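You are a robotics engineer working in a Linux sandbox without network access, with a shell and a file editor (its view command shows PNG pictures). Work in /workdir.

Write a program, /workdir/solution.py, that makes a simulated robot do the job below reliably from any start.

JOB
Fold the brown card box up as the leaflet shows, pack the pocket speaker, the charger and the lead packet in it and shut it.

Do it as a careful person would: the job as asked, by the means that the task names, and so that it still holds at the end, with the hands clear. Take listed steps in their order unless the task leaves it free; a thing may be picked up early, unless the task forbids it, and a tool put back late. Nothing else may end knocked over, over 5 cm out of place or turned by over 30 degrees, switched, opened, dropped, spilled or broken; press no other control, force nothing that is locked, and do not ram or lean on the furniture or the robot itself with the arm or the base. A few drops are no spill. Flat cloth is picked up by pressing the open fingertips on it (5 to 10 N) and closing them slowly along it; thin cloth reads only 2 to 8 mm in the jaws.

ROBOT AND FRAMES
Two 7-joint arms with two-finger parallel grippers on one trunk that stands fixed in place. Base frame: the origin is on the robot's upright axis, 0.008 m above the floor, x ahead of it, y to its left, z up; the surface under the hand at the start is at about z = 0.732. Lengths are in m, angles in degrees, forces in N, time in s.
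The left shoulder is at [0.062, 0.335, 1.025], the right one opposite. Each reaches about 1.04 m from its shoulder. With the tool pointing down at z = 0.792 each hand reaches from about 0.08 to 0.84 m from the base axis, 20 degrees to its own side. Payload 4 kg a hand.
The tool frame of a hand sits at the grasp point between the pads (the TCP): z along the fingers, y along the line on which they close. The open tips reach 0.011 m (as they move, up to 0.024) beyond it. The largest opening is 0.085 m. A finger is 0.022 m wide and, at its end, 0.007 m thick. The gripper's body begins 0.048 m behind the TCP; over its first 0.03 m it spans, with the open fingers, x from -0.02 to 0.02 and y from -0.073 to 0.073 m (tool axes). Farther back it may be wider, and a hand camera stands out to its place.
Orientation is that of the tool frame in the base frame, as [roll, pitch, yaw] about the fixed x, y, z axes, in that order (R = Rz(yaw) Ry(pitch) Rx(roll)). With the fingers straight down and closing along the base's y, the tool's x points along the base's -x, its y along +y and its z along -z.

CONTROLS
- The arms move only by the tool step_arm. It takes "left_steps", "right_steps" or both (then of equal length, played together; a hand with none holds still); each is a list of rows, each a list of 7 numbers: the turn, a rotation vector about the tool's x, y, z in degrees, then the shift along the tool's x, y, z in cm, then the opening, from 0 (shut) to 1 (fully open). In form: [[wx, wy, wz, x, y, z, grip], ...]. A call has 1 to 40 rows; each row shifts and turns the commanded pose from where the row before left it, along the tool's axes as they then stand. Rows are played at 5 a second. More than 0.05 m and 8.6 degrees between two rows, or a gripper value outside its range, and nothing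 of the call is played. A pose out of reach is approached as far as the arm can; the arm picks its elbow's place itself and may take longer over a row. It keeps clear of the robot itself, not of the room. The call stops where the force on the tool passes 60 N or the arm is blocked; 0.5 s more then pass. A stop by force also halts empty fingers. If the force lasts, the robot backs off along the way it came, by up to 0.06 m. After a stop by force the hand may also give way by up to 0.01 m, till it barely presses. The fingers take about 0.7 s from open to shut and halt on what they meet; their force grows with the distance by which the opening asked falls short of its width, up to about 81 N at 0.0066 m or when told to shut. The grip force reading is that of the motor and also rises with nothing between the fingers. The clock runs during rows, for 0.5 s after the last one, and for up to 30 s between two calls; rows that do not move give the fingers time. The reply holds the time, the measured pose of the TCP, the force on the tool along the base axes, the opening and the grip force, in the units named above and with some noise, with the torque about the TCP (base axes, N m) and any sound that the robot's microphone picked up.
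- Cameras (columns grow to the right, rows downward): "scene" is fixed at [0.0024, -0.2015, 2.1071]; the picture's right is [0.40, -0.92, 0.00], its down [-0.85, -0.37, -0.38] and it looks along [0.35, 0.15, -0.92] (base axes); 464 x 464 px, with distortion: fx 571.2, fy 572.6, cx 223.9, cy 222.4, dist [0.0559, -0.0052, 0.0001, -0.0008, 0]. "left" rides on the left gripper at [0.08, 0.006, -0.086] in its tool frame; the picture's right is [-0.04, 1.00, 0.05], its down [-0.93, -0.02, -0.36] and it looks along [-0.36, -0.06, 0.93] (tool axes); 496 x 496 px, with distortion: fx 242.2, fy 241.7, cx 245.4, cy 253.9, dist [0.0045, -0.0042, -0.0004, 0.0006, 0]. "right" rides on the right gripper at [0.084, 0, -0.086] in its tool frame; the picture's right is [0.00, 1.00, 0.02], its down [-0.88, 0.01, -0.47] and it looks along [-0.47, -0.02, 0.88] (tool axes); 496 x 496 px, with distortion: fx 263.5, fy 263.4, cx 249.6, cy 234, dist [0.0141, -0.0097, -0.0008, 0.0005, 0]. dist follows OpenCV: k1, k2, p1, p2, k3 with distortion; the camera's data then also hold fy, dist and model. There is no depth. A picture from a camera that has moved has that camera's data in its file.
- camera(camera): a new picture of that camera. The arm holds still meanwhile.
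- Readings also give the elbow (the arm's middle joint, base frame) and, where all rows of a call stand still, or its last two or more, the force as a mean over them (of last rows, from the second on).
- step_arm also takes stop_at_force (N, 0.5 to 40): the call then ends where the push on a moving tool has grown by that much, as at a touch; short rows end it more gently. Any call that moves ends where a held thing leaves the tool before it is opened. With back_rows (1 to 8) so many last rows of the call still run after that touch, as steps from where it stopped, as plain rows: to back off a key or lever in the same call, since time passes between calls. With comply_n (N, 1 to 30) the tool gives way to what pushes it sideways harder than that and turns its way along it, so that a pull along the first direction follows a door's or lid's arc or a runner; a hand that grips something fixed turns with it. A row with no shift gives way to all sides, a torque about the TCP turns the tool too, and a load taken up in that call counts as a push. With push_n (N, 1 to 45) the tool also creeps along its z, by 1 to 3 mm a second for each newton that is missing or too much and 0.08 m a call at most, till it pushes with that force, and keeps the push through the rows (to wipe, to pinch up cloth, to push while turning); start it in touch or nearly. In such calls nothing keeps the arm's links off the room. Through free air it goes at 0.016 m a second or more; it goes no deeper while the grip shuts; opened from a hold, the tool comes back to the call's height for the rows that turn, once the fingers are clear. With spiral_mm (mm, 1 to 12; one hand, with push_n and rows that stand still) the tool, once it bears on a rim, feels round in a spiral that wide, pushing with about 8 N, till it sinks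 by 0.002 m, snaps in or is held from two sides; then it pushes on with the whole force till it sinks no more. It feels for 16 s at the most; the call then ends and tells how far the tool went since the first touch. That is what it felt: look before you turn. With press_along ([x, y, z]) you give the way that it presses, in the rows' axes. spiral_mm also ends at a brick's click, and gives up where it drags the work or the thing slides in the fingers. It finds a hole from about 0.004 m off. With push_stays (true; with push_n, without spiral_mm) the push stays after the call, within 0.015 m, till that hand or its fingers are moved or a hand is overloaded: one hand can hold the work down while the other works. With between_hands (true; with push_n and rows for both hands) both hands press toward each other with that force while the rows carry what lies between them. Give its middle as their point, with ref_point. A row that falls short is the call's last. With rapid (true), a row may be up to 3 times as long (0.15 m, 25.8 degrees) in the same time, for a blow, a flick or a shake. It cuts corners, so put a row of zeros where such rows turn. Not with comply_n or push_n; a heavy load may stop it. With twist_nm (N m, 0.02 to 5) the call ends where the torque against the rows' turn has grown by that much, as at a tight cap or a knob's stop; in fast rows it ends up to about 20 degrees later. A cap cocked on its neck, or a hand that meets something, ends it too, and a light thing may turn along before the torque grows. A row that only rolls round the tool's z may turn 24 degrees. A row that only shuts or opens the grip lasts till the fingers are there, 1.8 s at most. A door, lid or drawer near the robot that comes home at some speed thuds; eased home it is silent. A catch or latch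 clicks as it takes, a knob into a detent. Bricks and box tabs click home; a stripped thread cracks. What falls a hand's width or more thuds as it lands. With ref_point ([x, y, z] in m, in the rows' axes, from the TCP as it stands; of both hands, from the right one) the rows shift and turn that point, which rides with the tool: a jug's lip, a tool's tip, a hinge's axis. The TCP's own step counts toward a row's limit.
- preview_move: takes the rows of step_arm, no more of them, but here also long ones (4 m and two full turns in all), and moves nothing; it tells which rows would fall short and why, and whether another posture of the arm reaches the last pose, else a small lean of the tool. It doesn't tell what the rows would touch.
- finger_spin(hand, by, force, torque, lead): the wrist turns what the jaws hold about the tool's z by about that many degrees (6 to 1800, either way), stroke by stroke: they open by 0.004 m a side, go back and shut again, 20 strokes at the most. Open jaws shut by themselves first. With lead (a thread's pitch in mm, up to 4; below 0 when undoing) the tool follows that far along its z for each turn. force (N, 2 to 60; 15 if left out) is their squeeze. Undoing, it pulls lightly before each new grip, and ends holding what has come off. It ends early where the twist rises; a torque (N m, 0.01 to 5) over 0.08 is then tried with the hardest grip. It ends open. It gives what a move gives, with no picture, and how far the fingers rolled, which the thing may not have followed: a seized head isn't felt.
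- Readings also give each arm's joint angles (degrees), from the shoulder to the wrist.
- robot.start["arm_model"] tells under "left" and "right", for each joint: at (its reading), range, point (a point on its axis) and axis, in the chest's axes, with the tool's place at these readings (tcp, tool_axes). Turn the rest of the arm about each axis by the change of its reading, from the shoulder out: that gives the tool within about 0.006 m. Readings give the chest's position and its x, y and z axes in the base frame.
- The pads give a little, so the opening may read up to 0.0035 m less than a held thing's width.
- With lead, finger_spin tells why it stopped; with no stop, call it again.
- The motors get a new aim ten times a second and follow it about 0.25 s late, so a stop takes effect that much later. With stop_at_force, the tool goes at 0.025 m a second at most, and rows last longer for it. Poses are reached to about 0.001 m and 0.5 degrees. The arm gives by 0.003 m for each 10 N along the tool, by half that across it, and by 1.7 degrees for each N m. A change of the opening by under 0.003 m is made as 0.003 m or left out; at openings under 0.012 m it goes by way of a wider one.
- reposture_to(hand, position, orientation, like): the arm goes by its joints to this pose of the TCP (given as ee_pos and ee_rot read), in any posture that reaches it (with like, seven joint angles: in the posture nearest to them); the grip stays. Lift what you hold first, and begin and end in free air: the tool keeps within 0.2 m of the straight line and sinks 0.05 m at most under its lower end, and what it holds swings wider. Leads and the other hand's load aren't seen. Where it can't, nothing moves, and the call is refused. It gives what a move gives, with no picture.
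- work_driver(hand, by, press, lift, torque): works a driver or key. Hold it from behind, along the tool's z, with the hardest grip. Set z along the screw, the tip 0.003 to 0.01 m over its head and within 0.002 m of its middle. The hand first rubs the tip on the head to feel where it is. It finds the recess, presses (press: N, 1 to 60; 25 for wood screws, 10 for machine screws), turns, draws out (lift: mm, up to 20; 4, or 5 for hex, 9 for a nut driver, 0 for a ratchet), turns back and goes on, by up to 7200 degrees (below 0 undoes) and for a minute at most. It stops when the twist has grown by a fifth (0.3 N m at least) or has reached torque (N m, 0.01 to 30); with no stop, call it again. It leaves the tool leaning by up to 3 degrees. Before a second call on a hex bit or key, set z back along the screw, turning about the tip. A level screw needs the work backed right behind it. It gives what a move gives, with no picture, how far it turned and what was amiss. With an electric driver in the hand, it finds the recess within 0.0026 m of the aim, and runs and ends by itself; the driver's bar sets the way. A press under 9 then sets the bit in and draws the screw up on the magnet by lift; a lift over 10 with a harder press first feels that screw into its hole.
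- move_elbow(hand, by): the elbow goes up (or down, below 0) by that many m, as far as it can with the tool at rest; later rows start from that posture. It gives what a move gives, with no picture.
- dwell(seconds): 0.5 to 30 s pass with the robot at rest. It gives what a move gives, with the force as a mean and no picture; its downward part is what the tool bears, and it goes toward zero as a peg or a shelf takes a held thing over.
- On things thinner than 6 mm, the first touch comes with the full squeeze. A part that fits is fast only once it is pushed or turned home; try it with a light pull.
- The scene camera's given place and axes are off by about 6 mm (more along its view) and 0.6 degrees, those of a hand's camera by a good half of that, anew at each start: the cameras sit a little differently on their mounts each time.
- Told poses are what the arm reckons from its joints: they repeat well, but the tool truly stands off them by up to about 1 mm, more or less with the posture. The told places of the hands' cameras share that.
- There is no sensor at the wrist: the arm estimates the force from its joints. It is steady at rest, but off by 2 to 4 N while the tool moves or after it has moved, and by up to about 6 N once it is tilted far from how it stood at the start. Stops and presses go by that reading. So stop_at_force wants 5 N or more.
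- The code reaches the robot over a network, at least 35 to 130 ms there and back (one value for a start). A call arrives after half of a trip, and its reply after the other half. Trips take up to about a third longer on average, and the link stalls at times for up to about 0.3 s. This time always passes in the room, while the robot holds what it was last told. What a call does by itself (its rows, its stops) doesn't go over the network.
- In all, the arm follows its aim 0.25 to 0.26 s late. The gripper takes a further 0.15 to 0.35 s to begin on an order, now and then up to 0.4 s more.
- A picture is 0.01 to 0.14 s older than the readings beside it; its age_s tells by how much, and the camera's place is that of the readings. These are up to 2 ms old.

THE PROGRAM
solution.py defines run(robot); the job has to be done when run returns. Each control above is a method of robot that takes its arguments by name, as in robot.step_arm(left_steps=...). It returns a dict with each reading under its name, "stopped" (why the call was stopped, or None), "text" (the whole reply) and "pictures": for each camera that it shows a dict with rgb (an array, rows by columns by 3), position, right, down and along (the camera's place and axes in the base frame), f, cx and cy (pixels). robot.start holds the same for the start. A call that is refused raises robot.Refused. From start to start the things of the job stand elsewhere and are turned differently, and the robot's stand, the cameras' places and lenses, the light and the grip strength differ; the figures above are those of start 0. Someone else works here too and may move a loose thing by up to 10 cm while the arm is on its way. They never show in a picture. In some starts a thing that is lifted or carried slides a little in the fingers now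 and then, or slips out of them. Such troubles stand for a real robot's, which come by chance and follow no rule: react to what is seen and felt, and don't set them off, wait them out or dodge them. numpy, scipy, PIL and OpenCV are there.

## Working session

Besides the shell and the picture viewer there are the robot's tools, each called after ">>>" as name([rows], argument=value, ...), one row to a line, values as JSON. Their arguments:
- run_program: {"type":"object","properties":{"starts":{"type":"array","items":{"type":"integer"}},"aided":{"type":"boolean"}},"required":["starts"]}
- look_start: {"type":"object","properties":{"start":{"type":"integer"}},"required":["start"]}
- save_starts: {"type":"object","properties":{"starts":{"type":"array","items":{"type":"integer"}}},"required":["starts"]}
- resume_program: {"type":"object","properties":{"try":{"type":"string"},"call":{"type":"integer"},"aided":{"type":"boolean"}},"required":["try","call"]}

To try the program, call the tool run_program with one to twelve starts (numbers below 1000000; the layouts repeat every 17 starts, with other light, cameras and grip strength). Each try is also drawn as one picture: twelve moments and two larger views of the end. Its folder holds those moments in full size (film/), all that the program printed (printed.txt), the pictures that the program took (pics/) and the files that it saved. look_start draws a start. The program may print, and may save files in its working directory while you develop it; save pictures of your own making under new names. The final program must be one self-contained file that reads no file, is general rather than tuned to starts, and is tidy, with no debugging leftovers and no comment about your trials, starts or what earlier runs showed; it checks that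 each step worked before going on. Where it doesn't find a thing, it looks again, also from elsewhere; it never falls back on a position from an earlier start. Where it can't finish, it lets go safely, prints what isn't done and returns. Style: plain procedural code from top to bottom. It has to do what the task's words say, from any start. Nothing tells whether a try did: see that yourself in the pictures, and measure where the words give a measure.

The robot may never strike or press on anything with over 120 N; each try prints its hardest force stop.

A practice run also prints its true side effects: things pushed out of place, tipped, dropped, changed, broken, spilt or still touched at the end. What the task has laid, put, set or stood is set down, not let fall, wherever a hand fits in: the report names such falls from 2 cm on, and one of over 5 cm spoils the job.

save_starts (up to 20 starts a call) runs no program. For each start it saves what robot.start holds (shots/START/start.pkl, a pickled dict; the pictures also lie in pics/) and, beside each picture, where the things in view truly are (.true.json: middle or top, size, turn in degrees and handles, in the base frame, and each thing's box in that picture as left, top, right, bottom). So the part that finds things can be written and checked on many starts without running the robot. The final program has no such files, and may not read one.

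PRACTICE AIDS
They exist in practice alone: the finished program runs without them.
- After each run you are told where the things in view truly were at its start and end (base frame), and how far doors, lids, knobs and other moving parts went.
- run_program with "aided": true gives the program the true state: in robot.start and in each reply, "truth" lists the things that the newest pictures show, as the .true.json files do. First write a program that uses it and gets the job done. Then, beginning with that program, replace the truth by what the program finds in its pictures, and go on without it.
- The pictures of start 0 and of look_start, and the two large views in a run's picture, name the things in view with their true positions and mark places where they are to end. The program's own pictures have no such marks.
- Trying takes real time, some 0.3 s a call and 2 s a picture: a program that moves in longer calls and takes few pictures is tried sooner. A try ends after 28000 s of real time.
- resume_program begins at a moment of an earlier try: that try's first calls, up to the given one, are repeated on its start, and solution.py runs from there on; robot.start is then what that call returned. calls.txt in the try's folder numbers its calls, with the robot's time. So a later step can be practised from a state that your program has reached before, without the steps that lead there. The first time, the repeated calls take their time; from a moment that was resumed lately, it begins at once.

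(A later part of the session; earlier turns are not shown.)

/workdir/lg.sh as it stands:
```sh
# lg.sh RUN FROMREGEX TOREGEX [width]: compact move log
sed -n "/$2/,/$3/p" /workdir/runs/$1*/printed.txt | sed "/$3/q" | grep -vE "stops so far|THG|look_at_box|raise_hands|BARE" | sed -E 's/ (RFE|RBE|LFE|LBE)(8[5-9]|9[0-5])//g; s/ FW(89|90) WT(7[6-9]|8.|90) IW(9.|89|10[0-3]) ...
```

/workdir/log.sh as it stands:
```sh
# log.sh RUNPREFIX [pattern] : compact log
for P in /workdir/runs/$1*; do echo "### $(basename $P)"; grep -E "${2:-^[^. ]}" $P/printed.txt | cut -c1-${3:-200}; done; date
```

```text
truly, at the start (base frame, m): brown card box middle [0.487, 0.029, 0.744], turned 1.0 degrees; pocket speaker middle [0.512, 0.335, 0.752], turned -23.0 degrees; brown card box inside top [0.487, 0.031, 0.745], turned 1.0 degrees; charger middle [0.645, 0.251, 0.752], turned -104.0 degrees; lead packet middle [0.448, -0.256, 0.751], turned 144.0 degrees; brown card box inner wall middle [0.489, -0.102, 0.744], turned to 0.0 degrees (shut 90.0, open 0.0); brown card box wall top middle [0.489, -0.076, 0.744], turned to -0.0 degrees (shut 90.0, open 0.0); brown card box front wall middle [0.488, -0.05, 0.744], turned to -0.0 degrees (shut 90.0, open 0.0); brown card box right front ear middle [0.597, -0.051, 0.744], turned to -0.0 degrees (shut 90.0, open 0.0); brown card box lid flap middle [0.483, 0.252, 0.744], turned to 0.0 degrees (shut 90.0, open 0.0); brown card box lid middle [0.485, 0.182, 0.744], turned to -0.0 degrees (shut 90.0, open 0.0); brown card box left front ear middle [0.379, -0.055, 0.744], turned to -0.0 degrees (shut 90.0, open 0.0); brown card box right side middle [0.596, 0.031, 0.744], turned to 0.0 degrees (shut 90.0, open 0.0); brown card box left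 lid wing middle [0.386, 0.183, 0.744], turned to 0.0 degrees (shut 90.0, open 0.0); brown card box right lid wing middle [0.583, 0.186, 0.744], turned to 0.0 degrees (shut 90.0, open 0.0); leaflet middle [0.662, -0.358, 0.875], turned -96.0 degrees
truly, at the end (base frame, m): brown card box right lid wing middle [0.488, 0.077, 0.773], turned to 92.1 degrees (shut 90.0, open 0.0); brown card box left lid wing middle [0.488, 0.241, 0.773], turned to 90.5 degrees (shut 90.0, open 0.0); brown card box right side middle [0.484, 0.072, 0.766], turned to 89.5 degrees (shut 90.0, open 0.0); brown card box left side middle [0.484, 0.245, 0.766], turned to 91.7 degrees (shut 90.0, open 0.0); brown card box lid middle [0.491, 0.159, 0.789], turned to 92.6 degrees (shut 90.0, open 0.0); brown card box wall top middle [0.43, 0.159, 0.789], turned to 89.6 degrees (shut 90.0, open 0.0); brown card box back wall middle [0.541, 0.159, 0.766], turned to 87.2 degrees (shut 90.0, open 0.0); brown card box lid flap middle [0.438, 0.159, 0.771], turned to 86.9 degrees (shut 90.0, open 0.0); brown card box inner wall middle [0.434, 0.159, 0.767], turned to 89.5 degrees (shut 90.0, open 0.0); brown card box front wall middle [0.427, 0.159, 0.766], turned to 89.3 degrees (shut 90.0, open 0.0); leaflet middle [0.662, -0.358, 0.875], turned -96.0 degrees
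truly, parts that move: brown card box inner wall turns from 90 (shut) to 0 (open) degrees: 0 at the start, -4 to 109.2 on the way, 89.5 at the end; brown card box wall top turns from 90 (shut) to 0 (open) degrees: -0 at the start, -0 to 97.5 on the way, 89.6 at the end; brown card box front wall turns from 90 (shut) to 0 (open) degrees: -0 at the start, -0 to 90.6 on the way, 89.3 at the end; brown card box right front ear turns from 90 (shut) to 0 (open) degrees: -0 at the start, -1.9 to 152.9 on the way, 89.6 at the end; brown card box lid flap turns from 90 (shut) to 0 (open) degrees: 0 at the start, -1.1 to 117.5 on the way, 86.9 at the end; brown card box lid turns from 90 (shut) to 0 (open) degrees: -0 at the start, -0 to 92.6 on the way, 92.6 at the end; brown card box left front ear turns from 90 (shut) to 0 (open) degrees: -0 at the start, -3.4 to 157.7 on the way, 89.6 at the end; brown card box right side turns from 90 (shut) to 0 (open) degrees: 0 at the start, 0 to 135.3 on the way, 89.5 at the end

start 113: the program ran to its end; ended at 634 s after 326 calls; force stops 0; side effects: none; picture: runs/071_start113/film.png
truly, at the start (base frame, m): brown card box middle [0.436, 0.179, 0.733], turned -179.0 degrees; pocket speaker middle [0.32, 0.448, 0.741], turned 99.0 degrees; brown card box inside top [0.436, 0.177, 0.734], turned -179.0 degrees; charger middle [0.416, 0.491, 0.742], turned 25.0 degrees; lead packet middle [0.571, -0.105, 0.741], turned 8.0 degrees; brown card box right lid wing middle [0.341, 0.021, 0.733], turned to 0.0 degrees (shut 90.0, open 0.0); brown card box right back ear middle [0.329, 0.098, 0.733], turned to 0.0 degrees (shut 90.0, open 0.0); brown card box lid middle [0.439, 0.025, 0.733], turned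 to -0.0 degrees (shut 90.0, open 0.0); brown card box back wall middle [0.438, 0.099, 0.733], turned to -0.0 degrees (shut 90.0, open 0.0); brown card box lid flap middle [0.441, -0.044, 0.733], turned to 0.0 degrees (shut 90.0, open 0.0); brown card box right side middle [0.327, 0.176, 0.733], turned to 0.0 degrees (shut 90.0, open 0.0); brown card box left lid wing middle [0.538, 0.025, 0.733], turned to 0.0 degrees (shut 90.0, open 0.0); brown card box left back ear middle [0.547, 0.102, 0.733], turned to 0.0 degrees (shut 90.0, open 0.0); brown card box inner wall middle [0.433, 0.309, 0.733], turned to 0.0 degrees (shut 90.0, open 0.0); brown card box right front ear middle [0.325, 0.258, 0.733], turned to -0.0 degrees (shut 90.0, open 0.0); brown card box left side middle [0.545, 0.181, 0.733], turned to 0.0 degrees (shut 90.0, open 0.0)
truly, at the end (base frame, m): brown card box left lid wing middle [0.448, 0.297, 0.762], turned to 89.8 degrees (shut 90.0, open 0.0); brown card box right lid wing middle [0.432, 0.134, 0.762], turned to 92.9 degrees (shut 90.0, open 0.0); brown card box left side middle [0.444, 0.302, 0.756], turned to 89.4 degrees (shut 90.0, open 0.0); brown card box right side middle [0.427, 0.129, 0.756], turned to 89.5 degrees (shut 90.0, open 0.0); brown card box lid middle [0.443, 0.215, 0.778], turned to 92.3 degrees (shut 90.0, open 0.0); brown card box wall top middle [0.382, 0.221, 0.778], turned to 85.8 degrees (shut 90.0, open 0.0); brown card box back wall middle [0.493, 0.21, 0.756], turned to 87.1 degrees (shut 90.0, open 0.0); brown card box lid flap middle [0.39, 0.22, 0.761], turned to 87.1 degrees (shut 90.0, open 0.0); brown card box inner wall middle [0.386, 0.22, 0.756], turned to 93.3 degrees (shut 90.0, open 0.0); brown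 card box front wall middle [0.379, 0.221, 0.756], turned to 89.3 degrees (shut 90.0, open 0.0); leaflet middle [0.781, -0.116, 0.864], turned -78.0 degrees
truly, parts that move: brown card box right lid wing turns from 90 (shut) to 0 (open) degrees: 0 at the start, 0 to 159 on the way, 92.9 at the end; brown card box right back ear turns from 90 (shut) to 0 (open) degrees: 0 at the start, -2.3 to 151.5 on the way, 89.3 at the end; brown card box lid turns from 90 (shut) to 0 (open) degrees: -0 at the start, -0.2 to 92.3 on the way, 92.3 at the end; brown card box back wall turns from 90 (shut) to 0 (open) degrees: -0 at the start, -0.3 to 90.5 on the way, 87.1 at the end; brown card box lid flap turns from 90 (shut) to 0 (open) degrees: 0 at the start, -1.6 to 117.6 on the way, 87.1 at the end; brown card box right side turns from 90 (shut) to 0 (open) degrees: 0 at the start, 0 to 135.5 on the way, 89.5 at the end; brown card box left lid wing turns from 90 (shut) to 0 (open) degrees: 0 at the start, 0 to 153 on the way, 89.8 at the end; brown card box left back ear turns from 90 (shut) to 0 (open) degrees: 0 at the start, -2.4 to 150.8 on the way, 89.3 at the end

start 114: the program ran to its end; ended at 747 s after 404 calls; force stops 0; side effects: none; picture: runs/071_start114/film.png
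truly, at the start (base frame, m): brown card box middle [0.401, 0.016, 0.75], turned -92.0 degrees; pocket speaker middle [0.557, 0.189, 0.759], turned 122.0 degrees; brown card box inside top [0.403, 0.016, 0.751], turned -92.0 degrees; charger middle [0.687, 0.013, 0.759], turned 120.0 degrees; lead packet middle [0.315, -0.213, 0.758], turned -29.0 degrees; brown card box right back ear middle [0.476, -0.095, 0.75], turned to 0.0 degrees (shut 90.0, open 0.0); brown card box right lid wing middle [0.553, -0.087, 0.75], turned to 0.0 degrees (shut 90.0, open 0.0); brown card box right side middle [0.397, -0.093, 0.75], turned to 0.0 degrees (shut 90.0, open 0.0); brown card box left back ear middle [0.483, 0.123, 0.75], turned to 0.0 degrees (shut 90.0, open 0.0); brown card box left lid wing middle [0.56, 0.109, 0.75], turned to 0.0 degrees (shut 90.0, open 0.0); brown card box left side middle [0.405, 0.126, 0.75], turned to 0.0 degrees (shut 90.0, open 0.0); brown card box back wall middle [0.48, 0.014, 0.75], turned to -0.0 degrees (shut 90.0, open 0.0); brown card box lid middle [0.554, 0.011, 0.75], turned to -0.0 degrees (shut 90.0, open 0.0); brown card box right front ear middle [0.315, -0.09, 0.75], turned to -0.0 degrees (shut 90.0, open 0.0); brown card box lid flap middle [0.624, 0.009, 0.75], turned to 0.0 degrees (shut 90.0, open 0.0); leaflet middle [0.61, -0.479, 0.881], turned -104.0 degrees
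truly, at the end (base frame, m): brown card box right lid wing middle [0.488, -0.02, 0.781], turned to 91.1 degrees (shut 90.0, open 0.0); brown card box left lid wing middle [0.477, 0.143, 0.781], turned to 90.6 degrees (shut 90.0, open 0.0); brown card box right side middle [0.485, -0.025, 0.773], turned to 89.6 degrees (shut 90.0, open 0.0); brown card box left side middle [0.473, 0.148, 0.773], turned to 89.6 degrees (shut 90.0, open 0.0); brown card box lid middle [0.486, 0.062, 0.797], turned to 90.6 degrees (shut 90.0, open 0.0); brown card box wall top middle [0.425, 0.058, 0.795], turned to 86.1 degrees (shut 90.0, open 0.0); brown card box back wall middle [0.536, 0.065, 0.773], turned to 87.0 degrees (shut 90.0, open 0.0); brown card box lid flap middle [0.434, 0.058, 0.781], turned to 88.6 degrees (shut 90.0, open 0.0); brown card box inner wall middle [0.429, 0.058, 0.773], turned to 93.0 degrees (shut 90.0, open 0.0); brown card box front wall middle [0.422, 0.057, 0.773], turned to 89.3 degrees (shut 90.0, open 0.0)
truly, parts that move: brown card box right back ear turns from 90 (shut) to 0 (open) degrees: 0 at the start, -2 to 154.7 on the way, 90 at the end; brown card box right lid wing turns from 90 (shut) to 0 (open) degrees: 0 at the start, 0 to 154.9 on the way, 91.1 at the end; brown card box right side turns from 90 (shut) to 0 (open) degrees: 0 at the start, 0 to 135.3 on the way, 89.6 at the end; brown card box left back ear turns from 90 (shut) to 0 (open) degrees: 0 at the start, -2.2 to 152.3 on the way, 89.3 at the end; brown card box left lid wing turns from 90 (shut) to 0 (open) degrees: 0 at the start, -0.3 to 154.3 on the way, 90.6 at the end; brown card box left side turns from 90 (shut) to 0 (open) degrees: 0 at the start, 0 to 135.4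 on the way, 89.6 at the end; brown card box back wall turns from 90 (shut) to 0 (open) degrees: -0 at the start, -0.8 to 90.6 on the way, 87 at the end; brown card box lid turns from 90 (shut) to 0 (open) degrees: -0 at the start, -0 to 90.9 on the way, 90.6 at the end

start 115: the program ran to its end; ended at 691 s after 378 calls; force stops 0; side effects: none; picture: runs/071_start115/film.png
truly, at the start (base frame, m): brown card box middle [0.452, 0.083, 0.735], turned -120.0 degrees; pocket speaker middle [0.598, 0.235, 0.744], turned 71.0 degrees; brown card box inside top [0.453, 0.082, 0.737], turned -120.0 degrees; charger middle [0.517, 0.339, 0.744], turned 125.0 degrees; lead packet middle [0.518, -0.254, 0.743], turned 162.0 degrees; brown card box right lid wing middle [0.537, -0.08, 0.735], turned to 0.0 degrees (shut 90.0, open 0.0); brown card box right back ear middle [0.465, -0.051, 0.735], turned to 0.0 degrees (shut 90.0, open 0.0); leaflet middle [0.663, -0.348, 0.866], turned -92.0 degrees; brown card box lid middle [0.584, 0.006, 0.735], turned to -0.0 degrees (shut 90.0, open 0.0); brown card box lid flap middle [0.644, -0.029, 0.735], turned to 0.0 degrees (shut 90.0, open 0.0); brown card box right side middle [0.397, -0.012, 0.735], turned to 0.0 degrees (shut 90.0, open 0.0); brown card box back wall middle [0.52, 0.043, 0.735], turned to -0.0 degrees (shut 90.0, open 0.0); brown card box left front ear middle [0.436, 0.218, 0.735], turned to -0.0 degrees (shut 90.0, open 0.0); brown card box left side middle [0.506, 0.177, 0.735], turned to 0.0 degrees (shut 90.0, open 0.0); brown card box left back ear middle [0.574, 0.137, 0.735], turned to 0.0 degrees (shut 90.0, open 0.0); brown card box left lid wing middle [0.636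, 0.089, 0.735], turned to 0.0 degrees (shut 90.0, open 0.0)
truly, at the end (base frame, m): brown card box left lid wing middle [0.484, 0.262, 0.763], turned to 90.0 degrees (shut 90.0, open 0.0); brown card box right lid wing middle [0.47, 0.098, 0.763], turned to 90.5 degrees (shut 90.0, open 0.0); brown card box left side middle [0.48, 0.267, 0.758], turned to 89.4 degrees (shut 90.0, open 0.0); brown card box right side middle [0.465, 0.094, 0.758], turned to 89.5 degrees (shut 90.0, open 0.0); brown card box lid middle [0.48, 0.18, 0.779], turned to 93.6 degrees (shut 90.0, open 0.0); brown card box wall top middle [0.419, 0.185, 0.781], turned to 82.2 degrees (shut 90.0, open 0.0); brown card box back wall middle [0.53, 0.175, 0.758], turned to 87.2 degrees (shut 90.0, open 0.0); brown card box lid flap middle [0.427, 0.184, 0.761], turned to 86.0 degrees (shut 90.0, open 0.0); brown card box inner wall middle [0.423, 0.185, 0.759], turned to 96.8 degrees (shut 90.0, open 0.0); brown card box front wall middle [0.416, 0.185, 0.758], turned to 89.4 degrees (shut 90.0, open 0.0)
truly, parts that move: brown card box right lid wing turns from 90 (shut) to 0 (open) degrees: 0 at the start, 0 to 154.3 on the way, 90.5 at the end; brown card box right back ear turns from 90 (shut) to 0 (open) degrees: 0 at the start, -1 to 155.9 on the way, 89.4 at the end; brown card box lid turns from 90 (shut) to 0 (open) degrees: -0 at the start, -0.1 to 93.7 on the way, 93.6 at the end; brown card box lid flap turns from 90 (shut) to 0 (open) degrees: 0 at the start, -1.6 to 117.6 on the way, 86 at the end; brown card box right side turns from 90 (shut) to 0 (open) degrees: 0 at the start, 0 to 134.7 on the way, 89.5 at the end; brown card box back wall turns from 90 (shut) to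 0 (open) degrees: -0 at the start, -0.6 to 90.5 on the way, 87.2 at the end; brown card box left front ear turns from 90 (shut) to 0 (open) degrees: -0 at the start, -2.7 to 154 on the way, 89.6 at the end; brown card box left side turns from 90 (shut) to 0 (open) degrees: 0 at the start, 0 to 135.7 on the way, 89.4 at the end

start 116: the program ran to its end; ended at 657 s after 373 calls; force stops 0; side effects: none; picture: runs/071_start116/film.png
truly, at the start (base frame, m): brown card box middle [0.548, -0.146, 0.742], turned -83.0 degrees; pocket speaker middle [0.374, 0.043, 0.75], turned 81.0 degrees; brown card box inside top [0.55, -0.145, 0.743], turned -83.0 degrees; charger middle [0.539, 0.088, 0.75], turned 34.0 degrees; lead packet middle [0.424, -0.332, 0.749], turned 0.0 degrees; brown card box right front ear middle [0.479, -0.263, 0.742], turned to -0.0 degrees (shut 90.0, open 0.0); brown card box left front ear middle [0.454, -0.047, 0.742], turned to -0.0 degrees (shut 90.0, open 0.0); brown card box right side middle [0.561, -0.254, 0.742], turned to 0.0 degrees (shut 90.0, open 0.0); brown card box left side middle [0.535, -0.037, 0.742], turned to 0.0 degrees (shut 90.0, open 0.0); brown card box front wall middle [0.469, -0.155, 0.742], turned to -0.0 degrees (shut 90.0, open 0.0); brown card box wall top middle [0.443, -0.158, 0.742], turned to -0.0 degrees (shut 90.0, open 0.0); brown card box inner wall middle [0.418, -0.161, 0.742], turned to 0.0 degrees (shut 90.0, open 0.0); brown card box left back ear middle [0.613, -0.028, 0.742], turned to 0.0 degrees (shut 90.0, open 0.0); brown card box right back ear middle [0.639, -0.245, 0.742], turned to 0.0 degrees (shut 90.0, open 0.0); brown card box back wall middle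 [0.627, -0.136, 0.742], turned to -0.0 degrees (shut 90.0, open 0.0); brown card box left lid wing middle [0.691, -0.03, 0.742], turned to 0.0 degrees (shut 90.0, open 0.0)
truly, at the end (base frame, m): brown card box right lid wing middle [0.477, -0.093, 0.769], turned to 91.7 degrees (shut 90.0, open 0.0); brown card box left lid wing middle [0.465, 0.07, 0.769], turned to 91.8 degrees (shut 90.0, open 0.0); brown card box right side middle [0.473, -0.099, 0.764], turned to 89.6 degrees (shut 90.0, open 0.0); brown card box left side middle [0.459, 0.074, 0.764], turned to 89.4 degrees (shut 90.0, open 0.0); brown card box lid middle [0.473, -0.012, 0.786], turned to 94.0 degrees (shut 90.0, open 0.0); brown card box back wall middle [0.524, -0.008, 0.764], turned to 87.3 degrees (shut 90.0, open 0.0); brown card box wall top middle [0.413, -0.016, 0.787], turned to 85.2 degrees (shut 90.0, open 0.0); brown card box lid flap middle [0.421, -0.016, 0.766], turned to 85.6 degrees (shut 90.0, open 0.0); brown card box inner wall middle [0.416, -0.016, 0.765], turned to 93.9 degrees (shut 90.0, open 0.0); brown card box front wall middle [0.409, -0.017, 0.764], turned to 89.4 degrees (shut 90.0, open 0.0)
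truly, parts that move: brown card box right front ear turns from 90 (shut) to 0 (open) degrees: -0 at the start, -1.4 to 155 on the way, 89.6 at the end; brown card box left front ear turns from 90 (shut) to 0 (open) degrees: -0 at the start, -2.1 to 154.6 on the way, 89.6 at the end; brown card box right side turns from 90 (shut) to 0 (open) degrees: 0 at the start, 0 to 134.9 on the way, 89.6 at the end; brown card box left side turns from 90 (shut) to 0 (open) degrees: 0 at the start, 0 to 135.4 on the way, 89.4 at the end; brown card box front wall turns from 90 (shut) to 0 (open) degrees: -0 at the start, -0 to 90.7 on the way, 89.4 at the end; brown card box wall top turns from 90 (shut) to 0 (open) degrees: -0 at the start, -0 to 93.2 on the way, 85.2 at the end; brown card box inner wall turns from 90 (shut) to 0 (open) degrees: 0 at the start, -4.6 to 120.9 on the way, 93.9 at the end; brown card box left back ear turns from 90 (shut) to 0 (open) degrees: 0 at the start, -2.1 to 150.4 on the way, 89.4 at the end

start 118: the program ran to its end; ended at 666 s after 369 calls; force stops 0; side effects: none; picture: runs/071_start118/film.png
truly, at the start (base frame, m): brown card box middle [0.505, 0.029, 0.738], turned -89.0 degrees; pocket speaker middle [0.451, 0.19, 0.747], turned -172.0 degrees; brown card box inside top [0.507, 0.029, 0.74], turned -89.0 degrees; charger middle [0.567, 0.191, 0.747], turned 15.0 degrees; lead packet middle [0.544, -0.208, 0.745], turned -114.0 degrees; brown card box right side middle [0.506, -0.08, 0.738], turned to 0.0 degrees (shut 90.0, open 0.0); brown card box right front ear middle [0.424, -0.08, 0.738], turned to -0.0 degrees (shut 90.0, open 0.0); brown card box right back ear middle [0.585, -0.079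, 0.738], turned to 0.0 degrees (shut 90.0, open 0.0); brown card box left side middle [0.504, 0.139, 0.738], turned to 0.0 degrees (shut 90.0, open 0.0); brown card box left back ear middle [0.583, 0.139, 0.738], turned to 0.0 degrees (shut 90.0, open 0.0); brown card box right lid wing middle [0.662, -0.067, 0.738], turned to 0.0 degrees (shut 90.0, open 0.0); brown card box left front ear middle [0.422, 0.138, 0.738], turned to -0.0 degrees (shut 90.0, open 0.0); leaflet middle [0.786, -0.306, 0.869], turned -82.0 degrees; brown card box left lid wing middle [0.66, 0.129, 0.738], turned to 0.0 degrees (shut 90.0, open 0.0); brown card box front wall middle [0.426, 0.029, 0.738], turned to -0.0 degrees (shut 90.0, open 0.0); brown card box back wall middle [0.584, 0.03, 0.738], turned to -0.0 degrees (shut 90.0, open 0.0)
truly, at the end (base frame, m): brown card box middle [0.471, 0.09, 0.738], turned -95.0 degrees; brown card box left lid wing middle [0.483, 0.17, 0.768], turned to 92.0 degrees (shut 90.0, open 0.0); brown card box right lid wing middle [0.467, 0.008, 0.768], turned to 91.1 degrees (shut 90.0, open 0.0); brown card box left side middle [0.479, 0.176, 0.761], turned to 89.5 degrees (shut 90.0, open 0.0); brown card box right side middle [0.463, 0.004, 0.761], turned to 89.6 degrees (shut 90.0, open 0.0); brown card box lid middle [0.478, 0.089, 0.784], turned to 91.5 degrees (shut 90.0, open 0.0); brown card box wall top middle [0.417, 0.095, 0.783], turned to 87.8 degrees (shut 90.0, open 0.0); brown card box back wall middle [0.528, 0.084, 0.761], turned to 87.1 degrees (shut 90.0, open 0.0); brown card box lid flap middle [0.426, 0.094, 0.767], turned to 87.8 degrees (shut 90.0, open 0.0); brown card box inner wall middle [0.421, 0.094, 0.761],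 turned to 91.3 degrees (shut 90.0, open 0.0); brown card box front wall middle [0.414, 0.095, 0.761], turned to 89.3 degrees (shut 90.0, open 0.0); leaflet middle [0.786, -0.306, 0.869], turned -82.0 degrees
truly, parts that move: brown card box right side turns from 90 (shut) to 0 (open) degrees: 0 at the start, 0 to 135.1 on the way, 89.6 at the end; brown card box right front ear turns from 90 (shut) to 0 (open) degrees: -0 at the start, -1.6 to 153.8 on the way, 89.6 at the end; brown card box right back ear turns from 90 (shut) to 0 (open) degrees: 0 at the start, -1.5 to 152.3 on the way, 89.3 at the end; brown card box left side turns from 90 (shut) to 0 (open) degrees: 0 at the start, 0 to 135.9 on the way, 89.5 at the end; brown card box left back ear turns from 90 (shut) to 0 (open) degrees: 0 at the start, -3 to 153.2 on the way, 89.3 at the end; brown card box right lid wing turns from 90 (shut) to 0 (open) degrees: 0 at the start, 0 to 155.2 on the way, 91.1 at the end; brown card box left front ear turns from 90 (shut) to 0 (open) degrees: -0 at the start, -3 to 155.5 on the way, 89.6 at the end; brown card box left lid wing turns from 90 (shut) to 0 (open) degrees: 0 at the start, -0.1 to 156.7 on the way, 92 at the end
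```

```bash
cd /workdir && for r in 071_start102 071_start109; do echo == $r; ./log.sh $r '^(>>|[a-z]|St|Tr|The)' 160 | grep -v 'click, click\|held thing left'; done; echo; for r in runs/071*; do echo $r $(tail -n 2 $r/printed.txt | cut -c1-150); done
```

```text
== 071_start102
### 071_start102
the charger does not go in; trying again
the charger does not go in; trying again
Stopped, as the charger does not go in. Not done: packing the charger, packing the lead packet, shutting the box
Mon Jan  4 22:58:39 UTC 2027
== 071_start109
### 071_start109
the left side's edge does not come up; trying again
the left side's edge does not come up; trying again
Stopped, as the left side's edge does not come up. Not done: folding the left side, folding the right ears, folding the left ears, folding and locking the front
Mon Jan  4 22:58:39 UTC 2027

runs/071_start102 END 346 t=621
runs/071_start104 END 404 t=728
runs/071_start106 END 381 t=677
runs/071_start107 END 395 t=737
runs/071_start109 END 205 t=444
runs/071_start110 END 361 t=668
runs/071_start112 END 437 t=815
runs/071_start113 END 326 t=634
runs/071_start114 END 404 t=746
runs/071_start115 END 378 t=690
runs/071_start116 END 373 t=657
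runs/071_start118 END 369 t=666
```

```bash
cd /workdir && cat src/60_things.py src/90_run.py
```

```text
# ---------------------------------------------------------------- handling the things

def seek(name):
    """Look for a thing all over the table, from several places if need be."""
    raise_hands(300)
    for shift in (50, -40, 0, 100):
        found = find_things(overview(shift), MAP_MIDDLE, 600)
        things.update(found)
        if name in found:
            return
    raise Trouble(f"the {name} is not to be found")


def hover_over(name):
    """Bring a hand just over a thing, as its camera shows it from there. Gives the hand."""
    for _ in range(6):
        if name not in things:
            seek(name)
        hand = LEFT if things[name]["at"][1] > box["at"][1] / 2 else RIGHT
        axes = plan_grip(name, hand)
        raise_hands(CLEAR)
        glide({OTHER[hand]: [at_rest(OTHER[hand])]})
        in_box = np.all(np.abs(to_box((*things[name]["at"], 0))[:2]) < WALLS)
        for height in (150,) if in_box else (150, 55):
            before = things[name]
            views = look_from({hand: above(before["at"], height, axes, OPEN)})
            del things[name]
            things.update(find_things(views, before["at"], 170))
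            if name not in things or np.linalg.norm(things[name]["at"] - before["at"]) > 20:
                break
            axes = plan_grip(name, hand)
        else:
            return hand
    raise Trouble(f"the {name} can't be made out")


def close_on(hand, name):
    """Close the fingers bite by bite till they press on a thing hard enough.

    The jaws make no change under 3 mm, so each bite goes by way of a wider opening. They also go by
    whole millimetres, so a bite that comes to nothing in free air is made larger.
    """
    bite, force = GRIPS[name]
    extra = 0
    set_jaws(hand, things[name]["length"] + 7)
    for _ in range(int(26 / bite)):
        before = opening(hand)
        set_jaws(hand, before + 4)
        set_jaws(hand, before - bite - extra)
        if reading[hand + "_grasp_force"] > force:
            return
        stalled = opening(hand) > before - bite / 4 and reading[hand + "_grasp_force"] < force / 2
        extra = extra + 0.3 if stalled else 0
    raise Trouble(f"the {name} is not between the fingers")


def pick_up(name):
    """Take a thing by its ends and lift it a little. Gives the hand."""
    hand = hover_over(name)
    place, axes = things[name]["at"], plan_grip(name, hand)
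    width = min(things[name]["length"] + 13, OPEN)
    glide({hand: [above(place, 45, axes, width), above(place, 32, axes, width, 6)]})
    if move({hand: [above(place, GRIP_HEIGHT + 3, axes, width, 5)]}, touch=10):
        raise Trouble(f"the fingers don't get round the {name}")
    close_on(hand, name)
    del things[name]
    carry(hand, name, [above(place, 38, *aim[hand][1:], 12)])
    return hand


def carry(hand, name, path):
    held = opening(hand)
    glide({hand: path}, holding=True)
    if reading[hand + "_grasp_force"] < 0.5 or opening(hand) < held - 4:
        raise Trouble(f"the {name} has slipped out")


def set_down(hand, name, place, floor):
    """Lower the held thing till it rests at a height over the table, release it and rise."""
    axes, width = aim[hand][1:]
    move({hand: [above(place, GRIP_HEIGHT + floor, axes, width, 5)]}, touch=9)
    height = fingertips(hand)[2]
    if height > GRIP_HEIGHT + floor + 12:
        glide({hand: [above(place, CARRY_HEIGHT, axes, width, 12)]})
        return False
    width = opening(hand) + 8
    glide({hand: [above(place, height, axes, width)] * 4 + [above(place, 100, axes, width, 15)]})
    return True


def park(name, hand, taken):
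    """Set the held thing down on a free place of the table."""
    place = plan_parking(aim[hand][0][:2], hand, taken)
    carry(hand, name, [above(place, fingertips(hand)[2], *aim[hand][1:], 25)])
    if not set_down(hand, name, place, 0):
        raise Trouble(f"the {name} can't be set down")
    things.update(find_things(look([hand]), place, 100))


def clear_away(route):
    """Find the things and move aside those that lie where the box and the fingers will come.

    Tells whether there was anything to do.
    """
    for name in THINGS:
        if name not in things:
            seek(name)
            return True
    taken = np.minimum(swept(BLANK, route) - 8, swept(FINGER_ROOM, route[-1:]))
    in_the_way = [name for name, thing in things.items()
                  if taken[tuple(map_cells(thing["at"]).astype(int))] < thing["length"] / 2 + 12]
    for name in sorted(in_the_way, key=lambda name: -np.linalg.norm(things[name]["at"] - box["at"][:2])):
        park(name, pick_up(name), taken)
    return bool(in_the_way)


def is_packed(name, views):
    """Whether one of the pictures shows a thing at its place in the box."""
    x, y, _ = SLOTS[name]
    points = to_base(np.mgrid[x - 10:x + 11:4, y - 14:y + 15:4, 22:23].reshape(3, 1, -1).T)
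    return any(np.mean(pixels(view["card"], project(view, points), 1) > 0.5) < 0.5 for view in views)


def pack(name):
    """Put a thing at its place in the box. One that has slipped and fallen in is taken up again and set down."""
    if is_packed(name, inspect_box()) and name not in things:
        return
    hand = pick_up(name)
    axes, width = aim[hand][1:]
    x, y, _ = fingertips(hand)
    beside = 180 if x > 130 else -180
    path = [above(to_base((beside, y, 0)), 38, axes, width, 25)] * int(abs(x) < 130 and y > 60)
    path += [above(to_base((beside, 0, 0)), 38, axes, width, 25)] * int(abs(x) > 180 or y > 60)
    path.append(above((path[-1] if path else aim[hand])[0], CARRY_HEIGHT, axes, width, 15))
    place = to_base((*SLOTS[name][:2], 0))
    camera = wrap(box["yaw"] + SLOTS[name][2], np.clip(azimuth(hand, axes), -30, 30), 180)
    carry(hand, name, path + [above(place, height, pointing(camera), width, 25) for height in (CARRY_HEIGHT,) * 2 + (48,)])
    if bare_share([hand]) > MOVED or not set_down(hand, name, place, CARD):
        carry(hand, name, [above(to_base((190 * SIDE[hand], 0, 0)), CARRY_HEIGHT, *aim[hand][1:], 25)])
        park(name, hand, swept(FINGER_ROOM, [box_pose()]))
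        raise Trouble(f"the {name} does not go in")
    if not (is_packed(name, inspect_box()) or is_packed(name, look_at_box((-60, 0)))):
        raise Trouble(f"the {name} is not in the box")


# ---------------------------------------------------------------- the job

JOB = [
    ("finding the box", survey),
    ("bringing the box round", bring_blank),
    ("folding the right side", fold_side, RIGHT),
    ("folding the left side", fold_side, LEFT),
    ("folding the right ears", fold_ears, RIGHT),
    ("folding the left ears", fold_ears, LEFT),
    ("folding and locking the front wall", fold_front_wall),
    ("folding the back wall, the wings and the flap", fold_lid),
    *[(f"packing the {name}", pack, name) for name in THINGS],
    ("shutting the box", shut_box),
]


def begin(robot):
    for state in (reading, table, things):
        state.clear()
    link["robot"] = robot
    reading.update(robot.start)
    box.update(at=vec(0, 0, 740), yaw=0.0, folds=dict.fromkeys(PANELS, 0.0), loose={}, clicks=0)
    for hand in HANDS:
        aim[hand] = tool_pose(hand)
        eyes[hand] = {"gain": None, "error": np.zeros(6)}


def run(robot):
    begin(robot)
    for index, (_, step, *arguments) in enumerate(JOB):
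        try:
            persist(step, *arguments)
        except Trouble as trouble:
            print(f"Stopped, as {trouble}. Not done:", ", ".join(task[0] for task in JOB[index:]))
            with contextlib.suppress(Trouble):
                let_go()
            return
    print("The box is folded, packed and shut.")
```

```bash
cd /workdir && grep -n '>>' runs/071_start102/printed.txt | tail; ./lg.sh 071_start102 'packing the charger' 'END' 170 | head -90; ls runs/071_start102/pics | tail -50
```

```text
145:>> 165 ['heard: click, click']
Stopped, as the charger does not go in. Not done: packing the charger, packing the lead packet, shutting the box
345 620 let:347 L[-230 -7 165] e[-1 0 0] F[0 1 1] w72.5/0 R[577 45 395] e[1 0 -1] F[0 0 -2] w85.0/0 |  
END 346 t=621  
268_left.json
268_left.png
269_right.json
269_right.png
272_left.json
272_left.png
274_left.json
274_left.png
293_left.json
293_left.png
298_left.json
298_left.png
299_right.json
299_right.png
301_left.json
301_left.png
302_right.json
302_right.png
305_left.json
305_left.png
308_left.json
308_left.png
322_left.json
322_left.png
328_left.json
328_left.png
332_left.json
332_left.png
333_right.json
333_right.png
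336_left.json
336_left.png
338_left.json
338_left.png
353_left.json
353_left.png
358_left.json
358_left.png
362_left.json
362_left.png
363_right.json
363_right.png
366_left.json
366_left.png
368_left.json
368_left.png
383_left.json
383_left.png
388_left.json
388_left.png
```

```bash
cd /workdir && cat lg.sh log.sh; grep -n '^==\|STEP' runs/071_start102/printed.txt | tail; sed -n '228,275p' runs/071_start102/printed.txt | cut -c1-190; cat dev/off.py; grep -n "def bare_share" -A22 src/*.py; grep -n "def inspect_box" -A25 src/*.py
```

```text
# lg.sh RUN FROMREGEX TOREGEX [width]: compact move log
sed -n "/$2/,/$3/p" /workdir/runs/$1*/printed.txt | sed "/$3/q" | grep -vE "stops so far|THG|look_at_box|raise_hands|BARE" | sed -E 's/ (RFE|RBE|LFE|LBE)(8[5-9]|9[0-5])//g; s/ FW(89|90) WT(7[6-9]|8.|90) IW(9.|89|10[0-3]) / /; s/ (RS|LS)(89|90)( |$)/ /g; s/ (RS|LS)(89|90)( |$)/ /g; s/^\. //; s/ t0$//; s/-0( |\])/0\1/g; s/_[a-z_]*:/:/' | cut -c1-${4:-190}
# log.sh RUNPREFIX [pattern] : compact log
for P in /workdir/runs/$1*; do echo "### $(basename $P)"; grep -E "${2:-^[^. ]}" $P/printed.txt | cut -c1-${3:-200}; done; date
1:== step 0 survey () call 0 t=0
12:== step 1 bring_blank () call 18 t=37
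52:== step 2 fold_side ('right',) call 58 t=94
69:== step 3 fold_side ('left',) call 77 t=132
86:== step 4 fold_ears ('right',) call 96 t=172
104:== step 5 fold_ears ('left',) call 116 t=211
122:== step 6 fold_front_wall () call 136 t=248
154:== step 7 fold_lid () call 173 t=336
191:== step 8 pack ('pocket speaker',) call 227 t=457
224:== step 9 pack ('charger',) call 259 t=497
. 263 502 hover_over:919 R[579 45 335] e[-0 0 -0] F[-1 2 -0] w85.0/0 |  
. 264 503 hover_over:923 L[-227 23 150] e[0 1 0] F[-0 0 1] w85.0/0 |  
THG 265 | cha 470 401 26x42
. 266 505 hover_over:923 L[-225 24 55] e[0 -0 0] F[-0 -1 1] w85.0/0 |  
THG 267 | cha 472 404 31x43
. 268 506 pick_up:959 L[-228 25 33] e[-0 -0 -0] F[1 1 1] w56.4/0 |  
. 269 508 pick_up:960 L[-229 26 11] e[0 -0 -1] F[0 1 2] w56.4/0 |  
. 270 509 set_jaws:310 L[-228 25 10] e[-0 -0 -1] F[1 1 -1] w50.5/0 |  
. 271 510 set_jaws:310 L[-228 25 10] e[-0 -0 -1] F[2 1 -1] w54.2/0 |  
. 272 511 set_jaws:310 L[-228 25 9] e[-0 -0 -1] F[2 1 -1] w48.4/0 |  
. 273 512 set_jaws:310 L[-228 25 10] e[-0 -0 -1] F[2 1 -1] w52.4/0 |  
. 274 514 set_jaws:310 L[-228 25 9] e[-0 -0 -1] F[2 1 -2] w45.3/0 |  
. 275 515 set_jaws:310 L[-228 25 9] e[-0 -0 -1] F[2 2 -2] w49.3/0 |  
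. 276 516 set_jaws:310 L[-228 26 9] e[-0 -0 -1] F[1 2 -1] w44.0/7 |  
. 277 517 set_jaws:310 L[-228 26 9] e[-0 -0 -1] F[2 1 -2] w48.4/0 |  
. 278 518 set_jaws:310 L[-228 26 9] e[-0 -0 -1] F[2 2 -2] w44.0/12 |  
. 279 519 pick_up:964 L[-228 25 39] e[-0 -0 -1] F[2 1 -0] w44.0/12 |  
. 280 523 pack:1034 L[53 4 48] e[0 -1 0] F[0 2 2] w44.0/12 |  
BARE 9 0.17
. 282 526 pack:1036 L[-190 0 65] e[-0 -0 -0] F[-1 1 1] w44.0/12 |  
. 283 527 park:991 L[-231 -7 65] e[0 -0 -0] F[2 1 2] w44.0/12 |  
. 284 530 set_down:978 L[-230 -7 8] e[-0 -0 -1] F[1 0 3] w44.0/12 |  
. 285 533 set_down:984 L[-230 -7 101] e[-0 0 -1] F[0 0 -1] w52.4/0 |  
THG 286 | cha 441 409 30x44
the charger does not go in; trying again
. 287 536 let_go:347 L[-230 -8 166] e[-0 0 -1] F[-1 3 1] w72.5/0 R[579 45 395] e[0 0 -0] F[-0 1 -1] w85.0/0 |  
. 288 537 raise_hands:336 L[-230 -7 190] e[-0 -0 -0] F[0 1 -0] w72.5/0 |  
. 289 541 look_at_box:841 L[-109 17 189] e[-0 0 0] F[-0 1 -0] w84.3/0 R[110 44 189] e[-1 -2 1] F[-1 1 -1] w85.0/0 |  
LOC 291 [0.86] 421 180 263  BW27 0.2s
THG 291 | poc 431 220 58x58 | cha 441 407 30x43
. 292 546 hover_over:919 R[578 45 335] e[0 -0 0] F[-1 0 -1] w85.0/0 |  
. 293 547 hover_over:923 L[-228 -6 149] e[0 1 1] F[2 2 0] w84.3/0 |  
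THG 294 | cha 441 407 26x43
. 295 548 hover_over:923 L[-228 -6 54] e[1 0 1] F[1 2 2] w84.3/0 |  
THG 296 | cha 442 409 30x43
. 297 550 pick_up:959 L[-230 -5 32] e[-0 -0 -0] F[1 1 1] w56.4/0 |  
. 298 551 pick_up:960 L[-230 -4 10] e[0 -1 0] F[-1 -0 2] w56.4/0 |  
. 299 552 set_jaws:310 L[-230 -4 9] e[0 -1 -0] F[-1 -1 1] w50.5/0 |  
. 300 553 set_jaws:310 L[-230 -4 10] e[0 -1 -0] F[-1 -0 1] w54.2/0 |  
. 301 554 set_jaws:310 L[-230 -4 9] e[0 -1 -0] F[-2 -1 1] w48.4/0 |  
. 302 556 set_jaws:310 L[-230 -4 9] e[0 -1 -0] F[-2 -1 2] w52.4/0 |  
. 303 557 set_jaws:310 L[-230 -4 8] e[0 -1 -0] F[-2 -0 1] w45.3/0 |  
. 304 558 set_jaws:310 L[-230 -4 9] e[0 -1 -0] F[-2 -0 1] w49.3/0 |  
. 305 559 set_jaws:310 L[-230 -4 8] e[0 -1 -0] F[-2 2 1] w44.0/8 |  
. 306 560 set_jaws:310 L[-230 -4 9] e[-0 -0 -0] F[-1 1 0] w48.4/0 |  
. 307 561 set_jaws:310 L[-230 -4 8] e[-0 -0 -0] F[-1 1 1] w44.0/12 |  
. 308 562 pick_up:964 L[-230 -5 39] e[-0 0 -1] F[1 -1 0] w44.0/12 |  
. 309 566 pack:1034 L[54 3 48] e[-1 0 0] F[-0 1 2] w44.0/12 |  
import pickle,glob,time,sys
for f in sorted(glob.glob('/workdir/src/*.py')): exec(compile(open(f).read(),f,'exec'))
np.set_printoptions(suppress=True,precision=2,linewidth=200)
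def survey_data(f):
    D=pickle.load(open(f,'rb'))
    for h in HANDS: eyes[h]=dict(gain=None,error=np.zeros(6))
    V={}
    for p in D['pics']: V.setdefault(p['tag'],[]).append(make_view(p,p['hand'],(*p['tool'],85)))
    box.update(at=vec(0,0,np.mean(D['z'])),yaw=0,folds=dict.fromkeys(PANELS,0.),loose={})
    return D,V
SV=sorted(glob.glob('/workdir/runs/*/survey.pkl'))
def calibrated(f):
    D,V=survey_data(f); c=pickle.load(open('/workdir/tmp/cal.pkl','rb'))[f]; box.update(at=c[0]['at'],yaw=c[0]['yaw'])
    for h in HANDS: eyes[h]['error']=c[1][h]
    return D,V
import copy
def load(run):
    d=glob.glob(f'/workdir/runs/{run}')[0]; D=pickle.load(open(d+'/dev.pkl','rb'))
    fs=[f for f in sorted(glob.glob(d+'/pics/*.png'),key=lambda f:int(f.split('/')[-1].split('_')[0])) if '/000_' not in f]
    for p,f in zip(D['pics'][::-1],fs[::-1]): p['file']=f
    table.update(D['table']); return D
def restore(p):
    for k in ('eyes','box','things','aim'): globals()[k].clear(); globals()[k].update(copy.deepcopy(p['state'][k]))
def view_of(p): return make_view(dict(p,rgb=cv2.imread(p['file'])[...,::-1]),p['hand'],p['tool'])
def draw(v,size=400,gain=1.3):
    im=(v['rgb']*gain).clip(0,255).astype(np.uint8)
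    for c,_ in panel_shapes(box['folds']).values(): cv2.polylines(im,[np.round(project(v,to_base(c))*16).astype(np.int32)],True,(255,0,255),1,cv2.LINE_AA,4)
    return cv2.resize(im,(size,size),interpolation=cv2.INTER_AREA)
def show(ims,cols=4):
    ims=ims+[ims[0]*0]*(-len(ims)%cols); cv2.imwrite('/workdir/tmp/b.png',np.vstack([np.hstack(ims[k:k+cols]) for k in range(0,len(ims),cols)])[...,::-1])
src/50_survey.py:105:def bare_share(hands):
src/50_survey.py-106-    """How much of the box's place shows bare table in new pictures, leaving out what a hand may hold."""
src/50_survey.py-107-    seen = []
src/50_survey.py-108-    for view in look(hands):
src/50_survey.py-109-        held = outline_mask(view, [view["tool"][0] + np.mgrid[-40:41:80, -40:41:80, -30:1:30].reshape(3, -1).T])
src/50_survey.py-110-        seen.extend(view["card"][box_mask(view, box["folds"]) & ~view["fingers"] & ~held])
src/50_survey.py-111-    return np.sum(np.array(seen) < 0) / max(len(seen), 5000)
src/50_survey.py-112-
src/50_survey.py-113-
src/50_survey.py-114-def check_place():
src/50_survey.py-115-    if bare_share(HANDS) > MOVED:
src/50_survey.py-116-        raise Trouble("the box is not where it was")
src/50_survey.py-117-
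src/50_survey.py-118-
src/50_survey.py-119-def persist(step, *arguments):
src/50_survey.py-120-    """Do a step; after a trouble let go and try it again, three times in all."""
src/50_survey.py-121-    for tries_left in (2, 1, 0):
src/50_survey.py-122-        try:
src/50_survey.py-123-            return step(*arguments)
src/50_survey.py-124-        except Trouble as trouble:
src/50_survey.py-125-            if not tries_left:
src/50_survey.py-126-                raise
src/50_survey.py-127-            print(f"{trouble}; trying again")
src/50_survey.py:77:def inspect_box():
src/50_survey.py-78-    """Look at the box from above, measure where and how it lies, and note the things beside it."""
src/50_survey.py-79-    raise_hands(CLEAR - 60)
src/50_survey.py-80-    for shift in ((0, 0), (-50, 0), (0, 70), (0, -70)):
src/50_survey.py-81-        views = look_at_box(shift)
src/50_survey.py-82-        if locate_box(views):
src/50_survey.py-83-            things.update(find_things(views, box["at"], 350))
src/50_survey.py-84-            return views
src/50_survey.py-85-    raise Trouble("the box is not to be seen")
src/50_survey.py-86-
src/50_survey.py-87-
src/50_survey.py-88-def expect(angles, loose=None):
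src/50_survey.py-89-    """Note the angles that creases should now have, and the angles among which to search for them."""
src/50_survey.py-90-    box["folds"].update(angles)
src/50_survey.py-91-    for panel in angles:
src/50_survey.py-92-        box["loose"].pop(panel, None)
src/50_survey.py-93-        if loose is not None:
src/50_survey.py-94-            box["loose"][panel] = loose
src/50_survey.py-95-
src/50_survey.py-96-
src/50_survey.py-97-def check_folds(panels, least):
src/50_survey.py-98-    views = inspect_box()
src/50_survey.py-99-    for panel in panels:
src/50_survey.py-100-        search_fold(views, panel, box["folds"][panel] + np.arange(-12, 13, 3))
src/50_survey.py-101-        if box["folds"][panel] < least:
src/50_survey.py-102-            raise Trouble(f"the {panel} is not folded")
```

```bash
cd /workdir && python3 -c "
from PIL import Image
fs=['268_left','293_left','322_left','353_left','383_left','388_left']
W=Image.new('RGB',(496*3,496*2))
for i,f in enumerate(fs): W.paste(Image.open(f'runs/071_start102/pics/{f}.png'),(i%3*496,i//3*496))
W.save('tmp/b.png')"
```

```text
(no output)
```

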